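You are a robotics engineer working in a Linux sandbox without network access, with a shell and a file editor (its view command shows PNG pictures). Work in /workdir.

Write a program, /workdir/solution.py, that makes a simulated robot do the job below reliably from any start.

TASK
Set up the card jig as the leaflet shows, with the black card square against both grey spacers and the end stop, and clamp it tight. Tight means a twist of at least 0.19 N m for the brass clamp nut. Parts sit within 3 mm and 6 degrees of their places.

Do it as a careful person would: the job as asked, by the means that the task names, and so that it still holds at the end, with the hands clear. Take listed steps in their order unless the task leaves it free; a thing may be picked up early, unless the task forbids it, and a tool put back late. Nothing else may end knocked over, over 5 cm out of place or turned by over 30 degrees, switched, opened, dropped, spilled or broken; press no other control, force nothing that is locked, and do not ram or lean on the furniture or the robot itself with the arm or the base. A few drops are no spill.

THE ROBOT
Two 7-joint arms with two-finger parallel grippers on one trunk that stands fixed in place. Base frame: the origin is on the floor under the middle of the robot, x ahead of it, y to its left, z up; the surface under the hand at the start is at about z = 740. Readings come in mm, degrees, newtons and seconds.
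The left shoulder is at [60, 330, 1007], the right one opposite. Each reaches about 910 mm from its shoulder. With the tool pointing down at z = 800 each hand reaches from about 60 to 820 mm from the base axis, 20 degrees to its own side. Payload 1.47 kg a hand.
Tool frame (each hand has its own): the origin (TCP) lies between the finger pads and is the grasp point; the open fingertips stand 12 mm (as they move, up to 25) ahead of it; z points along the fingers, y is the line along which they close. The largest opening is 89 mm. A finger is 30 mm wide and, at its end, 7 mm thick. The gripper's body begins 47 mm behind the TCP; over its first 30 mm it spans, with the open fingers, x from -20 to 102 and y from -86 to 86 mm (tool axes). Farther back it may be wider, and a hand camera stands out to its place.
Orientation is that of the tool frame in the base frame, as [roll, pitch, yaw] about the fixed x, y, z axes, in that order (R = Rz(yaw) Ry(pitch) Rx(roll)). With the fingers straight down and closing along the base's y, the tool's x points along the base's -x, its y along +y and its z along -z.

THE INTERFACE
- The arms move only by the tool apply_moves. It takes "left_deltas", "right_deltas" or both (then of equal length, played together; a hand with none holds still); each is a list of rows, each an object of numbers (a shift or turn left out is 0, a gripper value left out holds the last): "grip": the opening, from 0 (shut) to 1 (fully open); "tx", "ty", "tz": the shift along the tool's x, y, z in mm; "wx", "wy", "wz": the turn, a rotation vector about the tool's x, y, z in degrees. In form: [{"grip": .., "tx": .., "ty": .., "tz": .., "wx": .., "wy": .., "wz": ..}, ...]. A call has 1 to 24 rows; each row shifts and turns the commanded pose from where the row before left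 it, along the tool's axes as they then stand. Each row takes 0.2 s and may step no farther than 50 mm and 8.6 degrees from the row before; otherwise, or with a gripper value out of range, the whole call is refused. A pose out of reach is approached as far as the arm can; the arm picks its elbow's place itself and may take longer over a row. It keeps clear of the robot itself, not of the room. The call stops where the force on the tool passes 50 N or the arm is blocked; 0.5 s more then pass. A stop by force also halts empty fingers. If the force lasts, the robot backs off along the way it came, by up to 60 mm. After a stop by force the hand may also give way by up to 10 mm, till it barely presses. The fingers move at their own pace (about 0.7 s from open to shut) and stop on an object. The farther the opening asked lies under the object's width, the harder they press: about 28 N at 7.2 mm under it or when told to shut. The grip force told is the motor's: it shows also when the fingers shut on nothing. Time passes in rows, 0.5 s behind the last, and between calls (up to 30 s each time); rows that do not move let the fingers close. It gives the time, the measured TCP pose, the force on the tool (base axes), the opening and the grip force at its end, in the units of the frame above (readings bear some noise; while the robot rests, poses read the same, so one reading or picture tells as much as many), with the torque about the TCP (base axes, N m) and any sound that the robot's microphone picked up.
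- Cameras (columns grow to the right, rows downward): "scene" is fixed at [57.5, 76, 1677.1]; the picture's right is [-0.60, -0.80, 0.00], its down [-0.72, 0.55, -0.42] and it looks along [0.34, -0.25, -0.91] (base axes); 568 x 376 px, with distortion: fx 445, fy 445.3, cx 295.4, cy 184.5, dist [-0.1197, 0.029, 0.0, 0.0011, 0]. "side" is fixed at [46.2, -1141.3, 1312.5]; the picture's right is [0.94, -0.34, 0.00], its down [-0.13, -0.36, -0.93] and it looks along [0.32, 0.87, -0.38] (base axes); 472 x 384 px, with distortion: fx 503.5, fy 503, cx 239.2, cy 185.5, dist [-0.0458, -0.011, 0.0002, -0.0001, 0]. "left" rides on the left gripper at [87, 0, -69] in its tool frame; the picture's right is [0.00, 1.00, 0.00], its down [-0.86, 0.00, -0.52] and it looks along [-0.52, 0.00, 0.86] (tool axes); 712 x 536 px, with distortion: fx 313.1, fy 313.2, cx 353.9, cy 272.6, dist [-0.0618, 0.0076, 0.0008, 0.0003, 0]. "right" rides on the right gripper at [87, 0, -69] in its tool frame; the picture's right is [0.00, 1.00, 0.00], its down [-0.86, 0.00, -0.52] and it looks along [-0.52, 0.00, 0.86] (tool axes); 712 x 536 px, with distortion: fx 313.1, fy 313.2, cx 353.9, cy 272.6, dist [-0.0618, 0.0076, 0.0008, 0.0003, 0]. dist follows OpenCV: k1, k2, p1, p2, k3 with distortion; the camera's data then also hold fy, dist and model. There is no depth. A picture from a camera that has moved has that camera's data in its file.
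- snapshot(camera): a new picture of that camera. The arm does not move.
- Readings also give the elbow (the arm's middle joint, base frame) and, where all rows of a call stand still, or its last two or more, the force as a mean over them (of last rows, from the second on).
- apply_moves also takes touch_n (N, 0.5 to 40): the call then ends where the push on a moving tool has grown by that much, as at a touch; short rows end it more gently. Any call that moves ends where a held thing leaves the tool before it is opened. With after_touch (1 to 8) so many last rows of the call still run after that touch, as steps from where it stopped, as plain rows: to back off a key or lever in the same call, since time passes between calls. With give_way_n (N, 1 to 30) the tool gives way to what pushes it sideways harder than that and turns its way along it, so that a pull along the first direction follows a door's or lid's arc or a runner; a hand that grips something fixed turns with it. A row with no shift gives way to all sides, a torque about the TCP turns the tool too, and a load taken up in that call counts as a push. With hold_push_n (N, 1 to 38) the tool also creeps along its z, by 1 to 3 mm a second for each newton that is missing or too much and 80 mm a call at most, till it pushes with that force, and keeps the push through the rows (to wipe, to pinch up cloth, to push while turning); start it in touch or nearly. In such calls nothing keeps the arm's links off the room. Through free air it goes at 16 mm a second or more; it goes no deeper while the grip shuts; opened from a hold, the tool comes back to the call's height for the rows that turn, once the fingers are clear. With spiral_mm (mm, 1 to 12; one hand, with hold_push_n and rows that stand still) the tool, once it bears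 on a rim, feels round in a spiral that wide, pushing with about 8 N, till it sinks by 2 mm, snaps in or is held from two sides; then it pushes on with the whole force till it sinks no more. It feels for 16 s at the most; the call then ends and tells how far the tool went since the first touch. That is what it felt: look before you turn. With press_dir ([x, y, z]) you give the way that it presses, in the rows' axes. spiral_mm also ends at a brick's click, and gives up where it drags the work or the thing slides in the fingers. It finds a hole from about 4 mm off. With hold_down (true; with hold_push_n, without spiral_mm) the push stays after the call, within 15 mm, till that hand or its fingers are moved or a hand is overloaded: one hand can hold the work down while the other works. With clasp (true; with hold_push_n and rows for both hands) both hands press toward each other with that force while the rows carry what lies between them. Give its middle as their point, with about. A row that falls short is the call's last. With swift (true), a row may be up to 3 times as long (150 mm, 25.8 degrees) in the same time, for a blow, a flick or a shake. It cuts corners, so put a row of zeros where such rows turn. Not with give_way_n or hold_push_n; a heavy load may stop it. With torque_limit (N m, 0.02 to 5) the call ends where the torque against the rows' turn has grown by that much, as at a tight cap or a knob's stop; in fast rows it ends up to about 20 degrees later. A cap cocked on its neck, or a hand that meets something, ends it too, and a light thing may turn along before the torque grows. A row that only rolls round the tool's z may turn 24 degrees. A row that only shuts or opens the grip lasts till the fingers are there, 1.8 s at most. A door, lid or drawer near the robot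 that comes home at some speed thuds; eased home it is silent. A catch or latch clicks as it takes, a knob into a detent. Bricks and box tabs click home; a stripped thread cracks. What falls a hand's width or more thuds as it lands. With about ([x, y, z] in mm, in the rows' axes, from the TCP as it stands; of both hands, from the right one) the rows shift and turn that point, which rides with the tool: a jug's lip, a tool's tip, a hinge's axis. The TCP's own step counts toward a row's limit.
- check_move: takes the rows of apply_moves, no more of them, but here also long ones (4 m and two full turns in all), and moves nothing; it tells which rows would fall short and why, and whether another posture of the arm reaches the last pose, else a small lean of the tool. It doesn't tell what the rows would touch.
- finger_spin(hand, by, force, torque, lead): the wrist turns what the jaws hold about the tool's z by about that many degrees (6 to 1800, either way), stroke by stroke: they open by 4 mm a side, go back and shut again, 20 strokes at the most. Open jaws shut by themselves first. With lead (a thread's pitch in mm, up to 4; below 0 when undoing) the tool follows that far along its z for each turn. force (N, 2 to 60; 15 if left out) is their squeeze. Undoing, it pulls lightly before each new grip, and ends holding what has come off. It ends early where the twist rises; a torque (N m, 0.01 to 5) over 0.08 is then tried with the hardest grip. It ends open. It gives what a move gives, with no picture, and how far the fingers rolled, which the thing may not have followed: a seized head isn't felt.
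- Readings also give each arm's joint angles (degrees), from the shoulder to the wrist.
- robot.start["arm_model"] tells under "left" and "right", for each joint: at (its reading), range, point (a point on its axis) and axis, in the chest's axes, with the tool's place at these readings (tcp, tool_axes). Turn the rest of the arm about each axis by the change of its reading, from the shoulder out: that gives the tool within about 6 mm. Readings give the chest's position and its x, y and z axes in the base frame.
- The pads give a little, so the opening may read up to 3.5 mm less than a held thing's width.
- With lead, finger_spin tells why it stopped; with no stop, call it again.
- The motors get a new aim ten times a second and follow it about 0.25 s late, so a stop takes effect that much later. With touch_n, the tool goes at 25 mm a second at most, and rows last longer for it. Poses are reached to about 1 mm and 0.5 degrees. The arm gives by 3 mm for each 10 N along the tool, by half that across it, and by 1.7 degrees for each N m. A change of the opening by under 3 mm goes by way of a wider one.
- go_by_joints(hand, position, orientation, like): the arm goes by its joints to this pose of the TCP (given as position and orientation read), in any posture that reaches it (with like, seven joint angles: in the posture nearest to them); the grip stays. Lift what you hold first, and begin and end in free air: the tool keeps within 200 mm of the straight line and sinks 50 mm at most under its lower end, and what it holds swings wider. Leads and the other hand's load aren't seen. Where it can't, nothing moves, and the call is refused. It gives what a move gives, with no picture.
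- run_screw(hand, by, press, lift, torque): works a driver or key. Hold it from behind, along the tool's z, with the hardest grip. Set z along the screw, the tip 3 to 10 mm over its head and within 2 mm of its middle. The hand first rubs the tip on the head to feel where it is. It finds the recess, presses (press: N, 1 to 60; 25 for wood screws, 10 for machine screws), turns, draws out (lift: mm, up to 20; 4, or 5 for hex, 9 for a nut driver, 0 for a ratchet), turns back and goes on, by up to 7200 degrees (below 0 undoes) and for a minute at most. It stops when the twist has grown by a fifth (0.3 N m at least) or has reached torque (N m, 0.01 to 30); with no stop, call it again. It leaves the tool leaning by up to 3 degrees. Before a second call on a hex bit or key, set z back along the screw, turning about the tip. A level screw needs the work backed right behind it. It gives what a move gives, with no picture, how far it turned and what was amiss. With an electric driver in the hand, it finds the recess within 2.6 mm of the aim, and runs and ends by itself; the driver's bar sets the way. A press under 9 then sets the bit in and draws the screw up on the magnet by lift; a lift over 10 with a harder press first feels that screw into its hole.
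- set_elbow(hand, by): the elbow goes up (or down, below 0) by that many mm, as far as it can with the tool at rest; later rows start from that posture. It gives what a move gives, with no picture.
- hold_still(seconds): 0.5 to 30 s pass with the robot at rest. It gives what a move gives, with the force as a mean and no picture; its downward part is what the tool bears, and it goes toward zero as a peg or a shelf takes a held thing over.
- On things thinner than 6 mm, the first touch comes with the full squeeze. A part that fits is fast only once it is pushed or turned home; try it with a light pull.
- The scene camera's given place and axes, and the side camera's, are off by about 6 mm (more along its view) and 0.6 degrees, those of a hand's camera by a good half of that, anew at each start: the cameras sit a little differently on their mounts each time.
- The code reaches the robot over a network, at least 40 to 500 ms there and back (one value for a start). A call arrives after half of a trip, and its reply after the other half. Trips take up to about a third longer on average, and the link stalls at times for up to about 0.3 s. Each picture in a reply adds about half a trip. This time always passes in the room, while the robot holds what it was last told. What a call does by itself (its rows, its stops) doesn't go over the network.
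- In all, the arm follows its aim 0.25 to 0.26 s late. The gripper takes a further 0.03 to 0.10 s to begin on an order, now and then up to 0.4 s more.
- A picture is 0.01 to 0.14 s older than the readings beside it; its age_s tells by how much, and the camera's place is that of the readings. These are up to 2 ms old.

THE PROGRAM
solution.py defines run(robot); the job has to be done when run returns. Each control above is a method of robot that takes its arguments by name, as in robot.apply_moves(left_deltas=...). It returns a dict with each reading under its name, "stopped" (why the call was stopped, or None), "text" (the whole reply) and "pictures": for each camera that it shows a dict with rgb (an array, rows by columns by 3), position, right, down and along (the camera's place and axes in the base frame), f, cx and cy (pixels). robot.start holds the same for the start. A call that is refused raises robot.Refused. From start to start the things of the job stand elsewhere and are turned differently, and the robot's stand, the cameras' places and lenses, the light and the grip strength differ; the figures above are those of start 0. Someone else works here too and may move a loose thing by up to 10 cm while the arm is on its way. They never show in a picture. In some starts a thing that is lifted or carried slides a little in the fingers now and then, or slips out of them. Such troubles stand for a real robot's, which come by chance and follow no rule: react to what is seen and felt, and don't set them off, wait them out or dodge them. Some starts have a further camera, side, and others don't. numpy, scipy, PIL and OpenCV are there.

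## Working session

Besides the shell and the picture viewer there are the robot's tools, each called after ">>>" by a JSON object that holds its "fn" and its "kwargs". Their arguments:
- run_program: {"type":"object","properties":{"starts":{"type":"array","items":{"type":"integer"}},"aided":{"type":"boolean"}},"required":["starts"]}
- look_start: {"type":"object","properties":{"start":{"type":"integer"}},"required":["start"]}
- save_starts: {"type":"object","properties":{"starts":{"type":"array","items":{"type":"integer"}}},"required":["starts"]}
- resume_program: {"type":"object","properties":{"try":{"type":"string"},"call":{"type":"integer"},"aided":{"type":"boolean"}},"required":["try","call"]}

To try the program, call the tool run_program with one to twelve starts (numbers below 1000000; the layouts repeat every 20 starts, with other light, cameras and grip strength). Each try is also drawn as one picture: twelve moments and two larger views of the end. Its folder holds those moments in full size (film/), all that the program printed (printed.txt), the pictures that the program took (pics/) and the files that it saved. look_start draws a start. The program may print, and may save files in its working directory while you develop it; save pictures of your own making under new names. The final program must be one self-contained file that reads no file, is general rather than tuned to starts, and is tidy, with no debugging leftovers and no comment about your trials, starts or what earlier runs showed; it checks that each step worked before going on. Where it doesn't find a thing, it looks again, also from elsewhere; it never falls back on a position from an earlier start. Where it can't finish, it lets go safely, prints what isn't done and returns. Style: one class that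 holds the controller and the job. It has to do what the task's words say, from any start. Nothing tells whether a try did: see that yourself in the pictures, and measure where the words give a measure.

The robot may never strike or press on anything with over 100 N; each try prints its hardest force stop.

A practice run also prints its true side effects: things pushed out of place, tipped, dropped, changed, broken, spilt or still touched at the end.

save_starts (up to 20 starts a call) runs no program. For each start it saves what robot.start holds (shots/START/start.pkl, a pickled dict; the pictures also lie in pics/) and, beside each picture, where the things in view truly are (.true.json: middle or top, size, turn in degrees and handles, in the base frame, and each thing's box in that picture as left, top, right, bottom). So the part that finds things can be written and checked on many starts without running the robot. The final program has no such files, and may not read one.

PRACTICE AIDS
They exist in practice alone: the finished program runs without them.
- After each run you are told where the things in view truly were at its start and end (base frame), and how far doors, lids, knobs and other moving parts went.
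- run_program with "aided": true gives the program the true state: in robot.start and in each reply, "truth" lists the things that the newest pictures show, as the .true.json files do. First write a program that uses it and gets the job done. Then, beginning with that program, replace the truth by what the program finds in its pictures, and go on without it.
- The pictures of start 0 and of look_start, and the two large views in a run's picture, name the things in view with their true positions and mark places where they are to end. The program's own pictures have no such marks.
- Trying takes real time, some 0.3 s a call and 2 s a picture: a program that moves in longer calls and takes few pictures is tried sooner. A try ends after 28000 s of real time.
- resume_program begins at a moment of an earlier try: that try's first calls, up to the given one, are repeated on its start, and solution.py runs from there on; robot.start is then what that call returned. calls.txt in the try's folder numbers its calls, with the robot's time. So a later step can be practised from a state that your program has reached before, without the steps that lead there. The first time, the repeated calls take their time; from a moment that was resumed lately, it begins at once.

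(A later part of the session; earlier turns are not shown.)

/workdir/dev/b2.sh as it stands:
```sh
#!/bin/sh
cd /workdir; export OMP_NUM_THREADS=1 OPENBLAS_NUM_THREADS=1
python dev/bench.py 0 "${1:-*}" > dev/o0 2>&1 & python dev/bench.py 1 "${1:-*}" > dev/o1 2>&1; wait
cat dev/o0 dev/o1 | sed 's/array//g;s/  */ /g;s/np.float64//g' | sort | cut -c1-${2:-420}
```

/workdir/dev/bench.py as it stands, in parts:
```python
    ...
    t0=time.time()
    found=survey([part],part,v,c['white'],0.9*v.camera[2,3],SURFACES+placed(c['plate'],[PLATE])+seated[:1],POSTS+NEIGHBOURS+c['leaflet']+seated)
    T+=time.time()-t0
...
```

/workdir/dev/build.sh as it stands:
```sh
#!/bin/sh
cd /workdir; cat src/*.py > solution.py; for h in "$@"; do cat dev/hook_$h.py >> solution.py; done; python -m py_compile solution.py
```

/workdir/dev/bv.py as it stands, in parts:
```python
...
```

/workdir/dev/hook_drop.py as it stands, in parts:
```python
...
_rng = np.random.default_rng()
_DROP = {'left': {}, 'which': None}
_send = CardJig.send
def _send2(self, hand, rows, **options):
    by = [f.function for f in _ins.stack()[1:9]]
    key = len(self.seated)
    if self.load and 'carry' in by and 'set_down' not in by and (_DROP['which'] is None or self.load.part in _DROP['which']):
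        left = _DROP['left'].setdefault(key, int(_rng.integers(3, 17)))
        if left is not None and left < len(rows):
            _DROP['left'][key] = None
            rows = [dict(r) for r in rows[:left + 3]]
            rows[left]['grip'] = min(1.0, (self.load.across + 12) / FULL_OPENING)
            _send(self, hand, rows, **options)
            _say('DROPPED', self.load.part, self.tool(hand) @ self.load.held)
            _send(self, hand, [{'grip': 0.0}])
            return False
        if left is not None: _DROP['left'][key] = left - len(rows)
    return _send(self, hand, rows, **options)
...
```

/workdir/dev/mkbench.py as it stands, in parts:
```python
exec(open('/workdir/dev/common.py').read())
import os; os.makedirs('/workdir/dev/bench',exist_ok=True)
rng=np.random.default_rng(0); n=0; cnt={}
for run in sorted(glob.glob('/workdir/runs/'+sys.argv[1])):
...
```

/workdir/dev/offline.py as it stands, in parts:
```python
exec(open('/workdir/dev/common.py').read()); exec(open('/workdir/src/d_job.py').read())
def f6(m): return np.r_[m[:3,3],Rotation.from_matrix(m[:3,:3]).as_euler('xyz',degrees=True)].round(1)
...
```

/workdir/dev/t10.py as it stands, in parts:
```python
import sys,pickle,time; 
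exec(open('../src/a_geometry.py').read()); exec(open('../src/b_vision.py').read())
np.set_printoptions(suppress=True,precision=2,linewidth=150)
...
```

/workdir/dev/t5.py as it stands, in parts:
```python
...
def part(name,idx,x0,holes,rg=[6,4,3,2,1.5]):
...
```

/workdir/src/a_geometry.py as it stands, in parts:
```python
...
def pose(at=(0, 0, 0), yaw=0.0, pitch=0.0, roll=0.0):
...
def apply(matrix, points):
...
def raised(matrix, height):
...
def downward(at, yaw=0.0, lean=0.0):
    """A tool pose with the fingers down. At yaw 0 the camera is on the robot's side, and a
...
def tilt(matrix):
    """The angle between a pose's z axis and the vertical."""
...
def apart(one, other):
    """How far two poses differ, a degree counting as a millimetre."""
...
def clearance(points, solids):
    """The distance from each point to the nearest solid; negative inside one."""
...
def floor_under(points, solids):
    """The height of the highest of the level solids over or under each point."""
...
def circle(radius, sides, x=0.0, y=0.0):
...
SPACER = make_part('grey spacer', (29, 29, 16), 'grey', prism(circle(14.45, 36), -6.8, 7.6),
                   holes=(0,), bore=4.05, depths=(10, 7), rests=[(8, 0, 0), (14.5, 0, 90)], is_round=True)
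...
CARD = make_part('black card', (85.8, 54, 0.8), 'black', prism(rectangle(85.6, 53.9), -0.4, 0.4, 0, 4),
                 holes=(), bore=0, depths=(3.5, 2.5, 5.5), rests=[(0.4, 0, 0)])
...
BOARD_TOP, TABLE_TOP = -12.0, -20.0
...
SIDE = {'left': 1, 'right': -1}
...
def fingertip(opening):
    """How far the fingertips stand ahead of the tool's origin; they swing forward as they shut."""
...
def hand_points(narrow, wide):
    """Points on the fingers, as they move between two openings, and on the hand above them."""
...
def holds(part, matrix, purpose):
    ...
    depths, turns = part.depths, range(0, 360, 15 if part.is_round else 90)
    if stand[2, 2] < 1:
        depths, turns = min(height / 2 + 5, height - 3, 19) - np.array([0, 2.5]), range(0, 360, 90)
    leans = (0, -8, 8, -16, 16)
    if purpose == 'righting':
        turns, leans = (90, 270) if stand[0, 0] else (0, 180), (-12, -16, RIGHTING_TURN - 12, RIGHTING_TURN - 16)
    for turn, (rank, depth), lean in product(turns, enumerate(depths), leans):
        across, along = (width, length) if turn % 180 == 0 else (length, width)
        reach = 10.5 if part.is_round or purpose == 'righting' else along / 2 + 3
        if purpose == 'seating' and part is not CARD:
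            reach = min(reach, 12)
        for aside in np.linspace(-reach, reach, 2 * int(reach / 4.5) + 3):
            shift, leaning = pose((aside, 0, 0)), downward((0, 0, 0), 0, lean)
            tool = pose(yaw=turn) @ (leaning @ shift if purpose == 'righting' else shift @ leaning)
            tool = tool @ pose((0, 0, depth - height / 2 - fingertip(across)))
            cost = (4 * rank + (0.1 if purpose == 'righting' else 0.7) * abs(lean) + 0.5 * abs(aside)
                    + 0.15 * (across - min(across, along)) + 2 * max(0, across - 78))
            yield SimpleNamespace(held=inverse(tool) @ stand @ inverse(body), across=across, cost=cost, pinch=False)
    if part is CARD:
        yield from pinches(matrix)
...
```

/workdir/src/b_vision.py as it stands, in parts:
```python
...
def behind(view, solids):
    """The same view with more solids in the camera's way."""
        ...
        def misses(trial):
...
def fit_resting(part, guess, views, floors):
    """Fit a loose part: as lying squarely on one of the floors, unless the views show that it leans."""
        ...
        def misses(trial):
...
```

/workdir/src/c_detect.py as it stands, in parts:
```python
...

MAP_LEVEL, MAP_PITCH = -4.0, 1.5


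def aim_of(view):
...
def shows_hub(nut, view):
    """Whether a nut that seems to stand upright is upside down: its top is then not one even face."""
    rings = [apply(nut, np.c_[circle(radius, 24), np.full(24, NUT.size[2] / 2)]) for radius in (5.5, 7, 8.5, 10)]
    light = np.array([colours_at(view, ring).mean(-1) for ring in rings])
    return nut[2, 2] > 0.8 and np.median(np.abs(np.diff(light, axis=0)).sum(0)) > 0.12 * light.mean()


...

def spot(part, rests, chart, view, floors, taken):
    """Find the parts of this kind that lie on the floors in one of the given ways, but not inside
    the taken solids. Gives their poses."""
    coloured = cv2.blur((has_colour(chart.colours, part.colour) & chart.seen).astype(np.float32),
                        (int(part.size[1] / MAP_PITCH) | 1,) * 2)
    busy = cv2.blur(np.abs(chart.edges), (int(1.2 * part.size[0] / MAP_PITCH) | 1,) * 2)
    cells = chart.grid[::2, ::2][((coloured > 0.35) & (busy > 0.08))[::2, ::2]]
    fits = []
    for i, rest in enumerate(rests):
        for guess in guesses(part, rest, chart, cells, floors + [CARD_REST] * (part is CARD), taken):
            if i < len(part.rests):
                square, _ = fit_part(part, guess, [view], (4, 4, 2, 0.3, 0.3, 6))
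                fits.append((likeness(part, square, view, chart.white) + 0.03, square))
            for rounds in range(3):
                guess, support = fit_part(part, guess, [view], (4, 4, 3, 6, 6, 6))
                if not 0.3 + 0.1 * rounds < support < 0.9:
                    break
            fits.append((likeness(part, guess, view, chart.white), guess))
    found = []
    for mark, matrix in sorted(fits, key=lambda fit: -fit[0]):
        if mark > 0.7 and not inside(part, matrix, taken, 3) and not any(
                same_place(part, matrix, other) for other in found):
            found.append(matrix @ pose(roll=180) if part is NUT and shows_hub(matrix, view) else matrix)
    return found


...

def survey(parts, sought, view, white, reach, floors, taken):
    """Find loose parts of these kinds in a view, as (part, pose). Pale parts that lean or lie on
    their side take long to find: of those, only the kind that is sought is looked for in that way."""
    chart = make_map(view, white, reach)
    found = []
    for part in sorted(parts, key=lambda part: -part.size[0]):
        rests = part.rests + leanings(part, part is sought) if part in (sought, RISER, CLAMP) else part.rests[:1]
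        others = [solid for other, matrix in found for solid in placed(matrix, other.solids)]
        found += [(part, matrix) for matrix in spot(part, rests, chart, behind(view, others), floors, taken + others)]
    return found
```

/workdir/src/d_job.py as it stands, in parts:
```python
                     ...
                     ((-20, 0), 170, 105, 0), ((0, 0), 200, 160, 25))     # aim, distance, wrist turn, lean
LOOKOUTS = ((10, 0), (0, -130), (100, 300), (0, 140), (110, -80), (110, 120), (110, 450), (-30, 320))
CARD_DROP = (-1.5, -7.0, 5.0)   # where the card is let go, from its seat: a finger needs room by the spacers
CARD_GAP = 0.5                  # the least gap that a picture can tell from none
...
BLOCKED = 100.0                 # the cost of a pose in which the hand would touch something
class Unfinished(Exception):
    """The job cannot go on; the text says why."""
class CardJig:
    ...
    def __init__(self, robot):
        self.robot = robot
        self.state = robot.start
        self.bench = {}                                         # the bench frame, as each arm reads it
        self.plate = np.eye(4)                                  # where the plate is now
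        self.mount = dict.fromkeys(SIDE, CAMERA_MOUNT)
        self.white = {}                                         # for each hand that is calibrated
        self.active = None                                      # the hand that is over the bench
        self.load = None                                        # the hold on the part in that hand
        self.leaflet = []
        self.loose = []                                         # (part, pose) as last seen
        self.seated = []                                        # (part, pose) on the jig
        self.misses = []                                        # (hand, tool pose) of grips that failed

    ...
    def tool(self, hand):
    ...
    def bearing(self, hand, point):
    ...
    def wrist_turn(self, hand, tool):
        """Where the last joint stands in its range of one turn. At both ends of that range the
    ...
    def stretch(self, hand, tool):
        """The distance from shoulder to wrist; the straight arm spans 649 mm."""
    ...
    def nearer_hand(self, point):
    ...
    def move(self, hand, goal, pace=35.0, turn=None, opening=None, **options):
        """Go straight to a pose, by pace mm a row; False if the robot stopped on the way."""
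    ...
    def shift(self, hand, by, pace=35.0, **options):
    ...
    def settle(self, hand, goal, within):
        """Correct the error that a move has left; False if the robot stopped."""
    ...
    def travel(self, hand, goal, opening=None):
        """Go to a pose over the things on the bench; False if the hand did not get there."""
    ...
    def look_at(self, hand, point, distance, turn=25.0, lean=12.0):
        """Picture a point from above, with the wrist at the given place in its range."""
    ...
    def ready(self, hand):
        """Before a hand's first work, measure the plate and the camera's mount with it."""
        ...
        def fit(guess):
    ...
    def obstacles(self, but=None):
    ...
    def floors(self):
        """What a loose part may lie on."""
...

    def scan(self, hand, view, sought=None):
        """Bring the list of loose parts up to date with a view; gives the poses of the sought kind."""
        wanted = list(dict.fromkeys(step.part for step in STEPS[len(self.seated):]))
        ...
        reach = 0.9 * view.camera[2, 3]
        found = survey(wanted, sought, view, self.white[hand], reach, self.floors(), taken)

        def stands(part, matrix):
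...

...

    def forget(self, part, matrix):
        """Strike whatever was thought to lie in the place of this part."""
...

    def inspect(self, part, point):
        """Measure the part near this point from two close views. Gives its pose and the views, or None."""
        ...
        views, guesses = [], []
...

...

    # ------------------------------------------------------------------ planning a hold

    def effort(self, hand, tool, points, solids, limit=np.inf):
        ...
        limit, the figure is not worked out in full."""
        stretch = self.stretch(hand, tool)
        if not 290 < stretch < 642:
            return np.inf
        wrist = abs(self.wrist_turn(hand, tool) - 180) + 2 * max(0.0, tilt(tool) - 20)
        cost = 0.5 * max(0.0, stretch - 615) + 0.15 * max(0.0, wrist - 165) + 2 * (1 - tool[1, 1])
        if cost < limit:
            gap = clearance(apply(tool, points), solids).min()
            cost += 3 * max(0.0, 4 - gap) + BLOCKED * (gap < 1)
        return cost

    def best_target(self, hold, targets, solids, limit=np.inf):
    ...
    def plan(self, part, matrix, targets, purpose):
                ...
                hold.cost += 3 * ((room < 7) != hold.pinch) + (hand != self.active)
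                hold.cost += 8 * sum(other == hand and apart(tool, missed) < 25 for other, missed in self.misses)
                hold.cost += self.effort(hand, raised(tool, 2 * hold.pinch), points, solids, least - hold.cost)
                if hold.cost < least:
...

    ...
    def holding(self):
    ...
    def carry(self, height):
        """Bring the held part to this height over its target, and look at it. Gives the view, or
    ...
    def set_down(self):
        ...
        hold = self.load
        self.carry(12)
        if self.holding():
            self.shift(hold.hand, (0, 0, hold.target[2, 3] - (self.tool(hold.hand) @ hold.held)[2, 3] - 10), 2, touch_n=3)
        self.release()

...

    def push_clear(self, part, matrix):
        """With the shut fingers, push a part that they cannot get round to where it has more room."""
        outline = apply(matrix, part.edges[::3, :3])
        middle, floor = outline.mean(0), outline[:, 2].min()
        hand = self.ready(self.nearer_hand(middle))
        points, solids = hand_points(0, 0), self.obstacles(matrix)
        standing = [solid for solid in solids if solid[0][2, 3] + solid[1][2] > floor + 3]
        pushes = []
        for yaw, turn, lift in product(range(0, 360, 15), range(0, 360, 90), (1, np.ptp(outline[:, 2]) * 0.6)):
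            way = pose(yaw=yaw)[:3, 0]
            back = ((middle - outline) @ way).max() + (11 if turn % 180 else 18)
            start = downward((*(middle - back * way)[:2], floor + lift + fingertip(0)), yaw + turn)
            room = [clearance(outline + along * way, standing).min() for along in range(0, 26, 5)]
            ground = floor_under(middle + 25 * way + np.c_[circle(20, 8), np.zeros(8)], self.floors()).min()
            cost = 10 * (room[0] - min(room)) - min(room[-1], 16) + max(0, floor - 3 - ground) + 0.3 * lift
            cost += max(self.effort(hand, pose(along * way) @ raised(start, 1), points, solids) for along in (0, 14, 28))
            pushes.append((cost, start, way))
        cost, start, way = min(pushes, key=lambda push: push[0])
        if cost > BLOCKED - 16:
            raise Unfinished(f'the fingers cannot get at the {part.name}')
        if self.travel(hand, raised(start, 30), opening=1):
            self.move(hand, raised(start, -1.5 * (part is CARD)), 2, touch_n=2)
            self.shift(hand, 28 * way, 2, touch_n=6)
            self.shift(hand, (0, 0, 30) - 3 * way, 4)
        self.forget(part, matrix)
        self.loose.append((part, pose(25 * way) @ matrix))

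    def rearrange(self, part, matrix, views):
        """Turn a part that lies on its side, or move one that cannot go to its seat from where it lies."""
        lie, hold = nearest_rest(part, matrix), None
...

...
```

```bash
cd /workdir; python - <<'EOF'
p='src/c_detect.py'; s=open(p).read()
s=s.replace("np.median(np.abs(np.diff(light, axis=0)).sum(0)) > 0.12 * light.mean()","np.abs(np.diff(light, axis=0)).sum(0).mean() > 0.14 * light.mean()")
open(p,'w').write(s)
p='src/a_geometry.py'; s=open(p).read()
old='''        reach = 10.5 if part.is_round or purpose == 'righting' else along / 2 + 3
        if purpose == 'seating' and part is not CARD:
            reach = min(reach, 12)
'''
new='''        reach = 12 if part.is_round else along / 2 + 3
        if purpose != 'moving' and part is not CARD:
            reach = 10.5
'''
assert old in s; s=s.replace(old,new)
open(p,'w').write(s)
p='src/d_job.py'; s=open(p).read()
old=s[s.index("        stretch = self.stretch(hand, tool)\n        if not 290"):s.index("        if cost < limit:\n            gap")]
new='''        stretch = self.stretch(hand, tool)
        if not 220 < stretch < 642:
            return np.inf
        twist = abs(self.wrist_turn(hand, tool) - 180) + 2 * max(0.0, tilt(tool) - 20)
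        cost = 0.5 * max(0.0, stretch - 615, 295 - stretch) + 0.15 * max(0.0, twist - 165) + 2 * (1 - tool[1, 1])
        if tilt(tool) > 30:     # the forearm lies low, and has to keep clear of the trunk and the other arm
            x, y, _ = apply(self.bench[hand] @ tool, (0, 0, -247))
            cost += 0.5 * max(0.0, 280 - np.hypot(x, y), -SIDE[hand] * y - 160)
        cost += 8 * sum(other == hand and apart(tool, missed) < 35 for other, missed in self.misses)
'''
s=s.replace(old,new)
old='''                hold.cost += 8 * sum(other == hand and apart(tool, missed) < 25 for other, missed in self.misses)
'''
assert old in s; s=s.replace(old,'')
s=s.replace("# (hand, tool pose) of grips that failed","# (hand, tool pose) where a grip or a move failed")
old='''        self.carry(12)
        if self.holding():
'''
new='''        if not self.carry(12):
            self.misses.append((hold.hand, hold.target @ inverse(hold.held)))
        if self.holding():
'''
assert old in s; s=s.replace(old,new)
a=s.index("    def push_clear"); b=s.index("    def rearrange")
new='''    def push_clear(self, part, matrix):
        """With the shut fingers, push a part that they cannot get round to where it has more room."""
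        outline = apply(matrix, part.edges[::3, :3])
        middle, floor = outline.mean(0), outline[:, 2].min()
        points, solids = hand_points(0, 0), self.obstacles(matrix)
        standing = [solid for solid in solids if solid[0][2, 3] + solid[1][2] > floor + 3]
        pushes = []
        for yaw in range(0, 360, 15):
            way = pose(yaw=yaw)[:3, 0]
            room = [clearance(outline + along * way, standing).min() for along in range(0, 26, 5)]
            ground = floor_under(middle + 25 * way + np.c_[circle(20, 8), np.zeros(8)], self.floors()).min()
            cost = 10 * (room[0] - min(room)) + max(0, 16 - room[-1]) + max(0, floor - 3 - ground)
            for hand, turn, lift in product(SIDE, range(0, 360, 90), (2, 0.6 * np.ptp(outline[:, 2]))):
                back = ((middle - outline) @ way).max() + (11 if turn % 180 else 18)
                start = downward((*(middle - back * way)[:2], floor + lift + fingertip(0)), yaw + turn)
                effort = max(self.effort(hand, pose(along * way) @ start, points, solids) for along in (0, 14, 28))
                pushes.append((cost + effort + 0.3 * lift, hand, start, way))
        cost, hand, start, way = min(pushes, key=lambda push: push[0])
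        if cost > BLOCKED:
            raise Unfinished(f'the fingers cannot get at the {part.name}')
        self.misses.append((hand, start))
        if self.travel(self.ready(hand), raised(start, 30), opening=1) and self.settle(hand, raised(start, 30), 0.8):
            self.move(hand, raised(start, -3 * (part is CARD)), 2, touch_n=2)
            self.shift(hand, 28 * way, 2, touch_n=6)
            self.shift(hand, (0, 0, 30) - 3 * way, 4)
        self.forget(part, matrix)
        self.loose.append((part, pose(25 * way) @ matrix))

'''
s=s[:a]+new+s[b:]
open(p,'w').write(s)
EOF
cat dev/mkresume.py dev/hook_resume.py | cut -c1-250 | head -40; grep -n "is in its place\|< plan" runs/020_start97/log.txt | tail -4 | cut -c1-150
```

```text
# mkresume.py RUN nseated active
exec(open('/workdir/dev/offline.py').read())
n=int(sys.argv[2]); j,D=offline(sys.argv[1],n)
L=lambda d:{k:np.asarray(v).tolist() for k,v in d.items()}
open('/workdir/dev/hook_resume.py','w').write(f'''

# ---- dev: resume
def _restore(self):
    A = lambda d: {{k: np.array(v) for k, v in d.items()}}
    self.bench, self.mount, self.white = A({L(j.bench)}), A({L(j.mount)}), A({L(j.white)})
    self.leaflet = [(np.array({j.leaflet[0][0].tolist()}), np.array({j.leaflet[0][1].tolist()}), False)]
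    self.active = {sys.argv[3]!r}
CardJig.find_plate = _restore
_place = CardJig.place
CardJig.place = lambda self, step: step.seat if len(self.seated) < {n} else _place(self, step)
''')


# ---- dev: resume
def _restore(self):
    A = lambda d: {k: np.array(v) for k, v in d.items()}
    self.bench, self.mount, self.white = A({'left': [[0.9999992954429922, 0.001187060874217455, 0.0, 522.4670829231441], [-0.001187060874217455, 0.9999992954429923, 0.0, -100.4739412722325], [0.0, 0.0, 0.9999999999999999, 760.376997733445], [0.0, 0.0
    self.leaflet = [(np.array([[0.8692880085846371, 0.0033336668096593776, 0.49429469428323664, 329.5505826786746], [-0.0028979326851457364, 0.9999944433173628, -0.0016478229729520579, -3.039396072245258], [-0.4942974409372443, 0.0, 0.869292838969062
    self.active = 'right'
CardJig.find_plate = _restore
_place = CardJig.place
CardJig.place = lambda self, step: step.seat if len(self.seated) < 4 else _place(self, step)
169:[642 c224] < plan [-48.3 140.1  -6.9   0.  -12.  179.6] seating -> {part=toe clamp hand=left room=7 held=[ -8.    0.   25.5 180.    0.   -0. ] acr
180:The toe clamp is in its place.
186:[708 c249] < plan [  34.2 -144.1   -5.    -0.    -0.     0.1] seating -> None
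188:[708 c249] < plan [  34.2 -144.1   -5.    -0.    -0.     0.1] moving -> None
```

```bash
cd /workdir; python dev/mkresume.py 020_start97 6 left && sh dev/build.sh log resume; echo ok
```

```text
ok
```

>>> {"fn": "resume_program", "kwargs": {"try": "020_start97", "call": 240, "aided": true}}

```text
start 97: the program ran to its end; ended at 773 s after 51 calls; force stops 0; side effects: none; picture: runs/022_start97/film.png
truly, at the start (base frame, mm): riser block middle [309.0, -53.0, 754.0], turned -88.0 degrees; end stop middle [302.0, -329.0, 758.0], turned 32.0 degrees; grey spacer middle [514.0, 183.0, 748.0], turned -51.0 degrees; grey spacer middle [496.0, 57.0, 748.0], turned -81.0 degrees; metal card middle [413.0, -55.0, 760.0], turned -90.0 degrees; toe clamp middle [483.0, -352.0, 749.0], turned -158.0 degrees; brass clamp nut middle [407.0, -345.0, 755.0], turned 75.0 degrees; cup stem middle [405.0, 95.0, 770.0], turned -90.0 degrees; hose fitting middle [405.0, 35.0, 765.0], turned -90.0 degrees; jig plate middle [372.0, -201.0, 771.0], turned -90.0 degrees; card jig board middle [365.0, -205.0, 751.0], turned -90.0 degrees; card jig leaflet middle [643.0, -202.0, 864.0], turned -87.0 degrees; flange disc middle [315.0, 50.0, 752.0], turned -80.0 degrees; guide bush middle [297.0, 135.0, 758.0], turned -90.0 degrees; flange stand middle [387.0, 238.0, 787.0], turned -90.0 degrees; metal card middle [619.0, 91.0, 742.0], turned -90.0 degrees
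truly, at the end (base frame, mm): riser block middle [371.0, -193.0, 766.0], turned -90.0 degrees; end stop middle [423.0, -192.0, 770.0], turned -92.0 degrees; grey spacer middle [355.0, -145.0, 774.0], turned -75.0 degrees; grey spacer middle [399.0, -150.0, 768.0], turned -3.0 degrees; metal card middle [370.0, -190.0, 772.0], turned -93.0 degrees; toe clamp middle [323.0, -61.0, 753.0], turned 180.0 degrees; brass clamp nut middle [407.0, -344.0, 755.0], turned 75.0 degrees; steel flange nut middle [297.0, 315.0, 755.0], turned -90.0 degrees; suction arm middle [362.0, 403.0, 761.0], turned 0.0 degrees; flange stand middle [387.0, 238.0, 787.0], turned -90.0 degrees; steel flange nut middle [297.0, 255.0, 755.0], turned -90.0 degrees; suction cup middle [297.0, 195.0, 759.0], turned -90.0 degrees; suction head board middle [365.0, 225.0, 755.0], turned -90.0 degrees; guide bush middle [297.0, 135.0, 758.0], turned -90.0 degrees; cup stem middle [405.0, 95.0, 770.0], turned -90.0 degrees; suction head leaflet middle [357.0, 636.0, 851.0], turned -90.0 degrees
Not finished: the card is not square against the spacers and the end stop. Still to do: toe clamp, brass nut, clamping.
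SUMMARY seated 5 plate [0. 0. 0. 0. 0. 0.]
```

```bash
cd /workdir; sleep 420; cat dev/o2
```

```text
013_start50_011_card [] FALSE [(([ 63., 161., -5.]), 4)]
019_start61_044_spacer MISS [(([123., 170., -13.]), 0)] FALSE [(([127., 171., -15.]), 24)]
019_start61_046_spacer MISS [(([35., 62., 13.]), 29)] []
019_start63_027_spacer MISS [(([124., 166., -5.]), 90)] []
019_start67_013_block MISS [(([-5., 7., 6.]), 0)] []
019_start67_014_block MISS [(([-5., 7., 6.]), 0)] []
019_start67_015_block MISS [(([-5., 7., 6.]), 0)] []
019_start67_016_block MISS [(([-5., 7., 6.]), 0)] []
019_start67_039_spacer MISS [(([145., 323., -13.]), 0)] FALSE [(([146., 321., -13.]), 20)]
019_start70_035_clamp MISS [(([ 68., -152., -5.]), 52)] []
019_start70_038_stop MISS [(([ 7., -90., 13.]), 47)] []
019_start70_039_stop MISS [(([ 7., -90., 13.]), 47)] []
019_start70_040_stop MISS [(([ 7., -90., 13.]), 47)] []
019_start70_041_stop MISS [(([ 7., -90., 13.]), 47)] []
019_start70_075_nut MISS [(([-54., 12., 11.]), 64)] []
019_start77_065_card [] FALSE [(([-17., 5., 35.]), 2)]
{('grey spacer', False): [10, 11, 1], ('toe clamp', False): [6, 6, 0], ('toe clamp', True): [8, 9, 0], ('brass clamp nut', False): [4, 4, 0], ('metal card', False): [3, 3, 0], ('riser block', False): [2, 2, 0], ('riser block', True): [14, 16, 0], ('grey spacer', True): [7, 9, 0], ('end stop', False): [2, 2, 0], ('end stop', True): [18, 21, 0], ('metal card', True): [17, 17, 0], ('brass clamp nut', True): [30, 31, 0]}
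{('metal card', False): [9, 9, 2], ('toe clamp', True): [9, 9, 0], ('brass clamp nut', False): [7, 7, 0], ('grey spacer', False): [6, 7, 1], ('toe clamp', False): [3, 3, 0], ('riser block', True): [11, 13, 0], ('grey spacer', True): [17, 17, 0], ('end stop', True): [18, 19, 0], ('end stop', False): [2, 2, 0], ('metal card', True): [12, 12, 0], ('brass clamp nut', True): [31, 31, 0], ('riser block', False): [2, 2, 0]}
```

```bash
cd /workdir; export OMP_NUM_THREADS=1; python dev/bv.py 70_038_stop 70_039_stop 70_040_stop 70_041_stop 61_046_spacer 63_027_spacer 77_065_card 50_011_card | sed 's/array//g;s/  */ /g'
```

```text
70_038_stop (([ 7.14, -89.58, 13.43]), 47) 63 4 [(0.21, ([ 8., -94., 14.]), 91), (0.21, ([ 8., -94., 12.]), 90), (0.2, ([ 8., -90., 11.]), 48)]
70_039_stop (([ 7.14, -89.58, 13.43]), 47) 65 27 [(0.49, ([ 8., -81., 22.]), 90), (0.48, ([ 8., -81., 28.]), 90), (0.48, ([ 8., -81., 29.]), 90)]
70_040_stop (([ 7.14, -89.58, 13.43]), 47) 67 24 [(0.56, ([ 7., -89., 14.]), 47), (0.44, ([ 7., -89., -2.]), 83), (0.43, ([ 6., -89., -2.]), 97)]
70_041_stop (([ 7.14, -89.58, 13.43]), 47) 63 8 [(0.69, ([ 7., -89., 15.]), 47), (0.68, ([ 7., -90., 13.]), 47), (0.33, ([ 11., -87., 12.]), 90)]
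61_046_spacer (([34.69, 61.94, 13.22]), 29) 38 10 [(0.66, ([34., 62., 15.]), 28), (0.66, ([34., 61., 15.]), 28), (0.34, ([44., 69., 11.]), 84)]
63_027_spacer (([123.5 , 165.61, -5.33]), 90) 37 6 [(0.25, ([130., 176., -12.]), 6), (0.22, ([128., 178., -10.]), 21), (0.22, ([129., 177., -12.]), 0)]
77_065_card (([-5.55, -4.53, 11.68]), 0) 52 18 [(0.98, ([-6., -5., 12.]), 0), (0.98, ([-6., -5., 12.]), 1), (0.55, ([-6., -3., 24.]), 12)]
50_011_card (([ 40.32, 145.48, -0.27]), 0) 52 8 [(0.98, ([ 41., 145., 0.]), 0), (0.98, ([ 41., 145., 0.]), 0), (0.98, ([ 40., 145., 1.]), 1)]
```

View /workdir/dev/o.png

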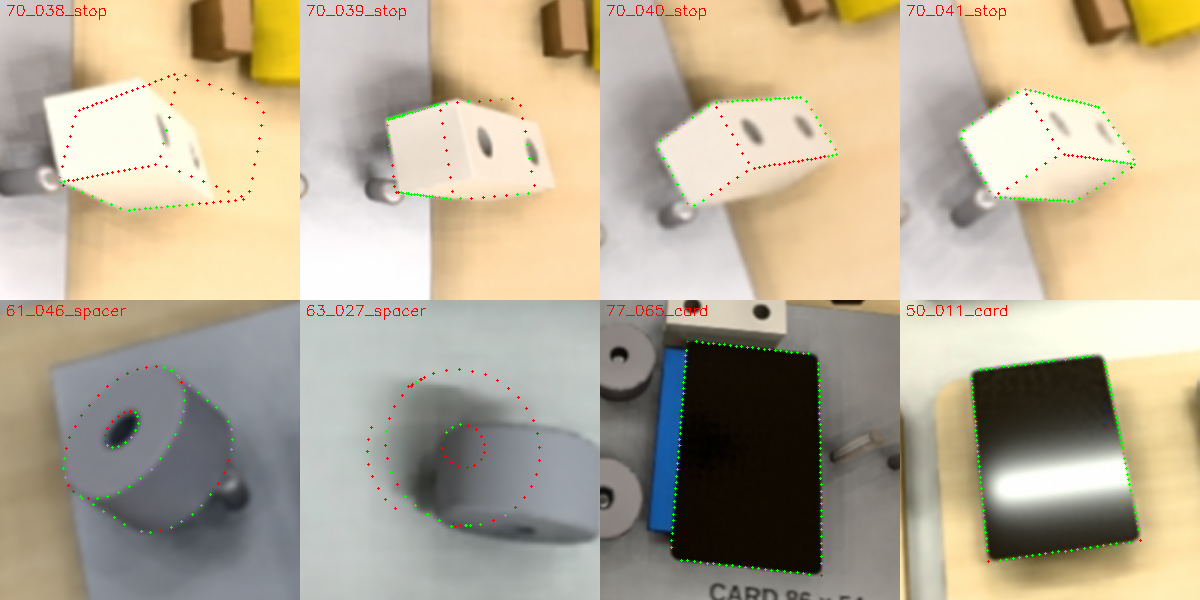

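```bash
cd /workdir; python - <<'EOF'
p='src/c_detect.py'; s=open(p).read()
s=s.replace('''def spot(part, rests, chart, view, floors, taken):
    """Find the parts of this kind that lie on the floors in one of the given ways, but not inside
    the taken solids. Gives their poses."""''','''def spot(part, rests, chart, view, floors, taken, bar):
    """Find the parts of this kind that lie on the floors in one of the given ways, but not inside
    the taken solids. Gives the poses whose likeness is over the bar."""''')
s=s.replace("if mark > 0.7 and","if mark > bar and")
s=s.replace('''def survey(parts, sought, view, white, reach, floors, taken):''','''def survey(parts, sought, view, white, reach, floors, taken, bar):''')
s=s.replace('''        found += [(part, matrix) for matrix in spot(part, rests, chart, behind(view, others), floors, taken + others)]
''','''        poses = spot(part, rests, chart, behind(view, others), floors, taken + others, bar if part is sought else SURE)
        found += [(part, matrix) for matrix in poses]
''')
s=s.replace('''MAP_LEVEL, MAP_PITCH = -4.0, 1.5
''','''MAP_LEVEL, MAP_PITCH = -4.0, 1.5
SURE, DOUBTFUL = 0.7, 0.52      # bars for a part's likeness
''')
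open(p,'w').write(s)
p='src/d_job.py'; s=open(p).read()
s=s.replace("def scan(self, hand, view, sought=None):","def scan(self, hand, view, sought=None, bar=SURE):")
s=s.replace("reach, self.floors(), taken)","reach, self.floors(), taken, bar)")
a=s.index("    def inspect("); b=s.index("    # ------------------------------------------------------------------ planning a hold")
new='''    def inspect(self, part, expected, bar):
        """Measure the part near its expected pose from two close views. Gives its pose and the views, or None."""
        point = expected[:3, 3]
        hand = self.ready(self.nearer_hand(point))
        aside = apply(pose(yaw=self.bearing(hand, point)), (0, -50 * np.sign(point[1]), 0))
        views, guesses = [], []
        for aim in (point + aside, point):
            views.append(self.look_at(hand, aim, 185))
            guesses += [guess for guess in self.scan(hand, views[-1], part, bar) if norm(guess[:2, 3] - point[:2]) < 50]
        others = self.solids(self.seated) + self.solids([thing for thing in self.loose if thing[0] is not part])
        fits = [fit_resting(part, guess, [behind(view, others) for view in views], self.floors())
                for guess in guesses or [expected]]
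        matrix, support = max(fits, key=lambda fit: fit[1] - 0.005 * norm(fit[0][:2, 3] - point[:2]))
        if support < (bar - 0.1 if guesses else 0.8):
            return None
        self.forget(part, matrix)
        self.loose.append((part, matrix))
        return matrix, views

    def search(self, part, lookouts, bar, turn):
        """Follow up each sighting of a part of this kind; with none, look from the next lookout."""
        misses = 0
        while misses < 5:
            known = [matrix for other, matrix in self.loose if other is part]
            if known:
                matrix = min(known, key=lambda matrix: norm(matrix[:3, 3]))
                result = self.inspect(part, matrix, bar)
                if result:
                    return result
                misses += 1
                self.forget(part, matrix)
                lookouts = [matrix[:2, 3]] + lookouts
            if not lookouts:
                break
            point, lookouts = np.array([*lookouts[0], BOARD_TOP]), lookouts[1:]
            hand = self.ready(self.nearer_hand(point))
            self.scan(hand, self.look_at(hand, point, 270, turn + 20 * misses), part, bar)
        return None

    def locate(self, part):
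        """Find a loose part of this kind: where it was last seen, else round there, else anywhere.
        If that fails, search once more from another side, and follow up fainter likenesses."""
        last_seen = [matrix[:2, 3] for other, matrix in self.loose if other is part]
        lookouts = [SPACER_LOOKOUT] + LOOKOUTS if part is SPACER else LOOKOUTS + [SPACER_LOOKOUT]
        result = self.search(part, lookouts, SURE, 25) or self.search(part, last_seen + lookouts, DOUBTFUL, 100)
        if not result:
            raise Unfinished(f'the {part.name} was not found')
        return result

'''
s=s[:a]+new+s[b:]
s=s.replace('''LOOKOUTS = ((10, 0), (0, -130), (100, 300), (0, 140), (110, -80), (110, 120), (110, 450), (-30, 320))
''','''LOOKOUTS = [(10, 0), (0, -130), (0, 140), (110, -80), (110, 120), (110, 450), (-30, 320)]
SPACER_LOOKOUT = (100, 300)     # the spacers are kept on the table beside the next board
''')
open(p,'w').write(s)
for p in ('dev/bench.py','dev/bv.py'):
    s=open(p).read()
    s=s.replace("c['leaflet']+seated)","c['leaflet']+seated,float(os.environ.get('BAR',0.7)))")
    s=s.replace("exec(open(","import os\nexec(open(",1)
    open(p,'w').write(s)
p='dev/hook_drop.py'; s=open(p).read()
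s=s.replace("_DROP = {'left': {}, 'which': None}","_DROP = {'left': {}, 'which': None, 'count': {5: 2, 6: 2}}")
s=s.replace("""            _DROP['left'][key] = None
""","""            _DROP['count'][key] = _DROP['count'].get(key, 1) - 1
            _DROP['left'][key] = int(_rng.integers(3, 17)) if _DROP['count'][key] else None
""")
open(p,'w').write(s)
EOF
sed -i "s/'which': None/'which': (STOP, CARD, CLAMP, NUT)/" dev/hook_drop.py
sh dev/build.sh log drop; (BAR=0.52 nohup dev/b2.sh > dev/o2 2>&1 &)
```

```text
(no output)
```

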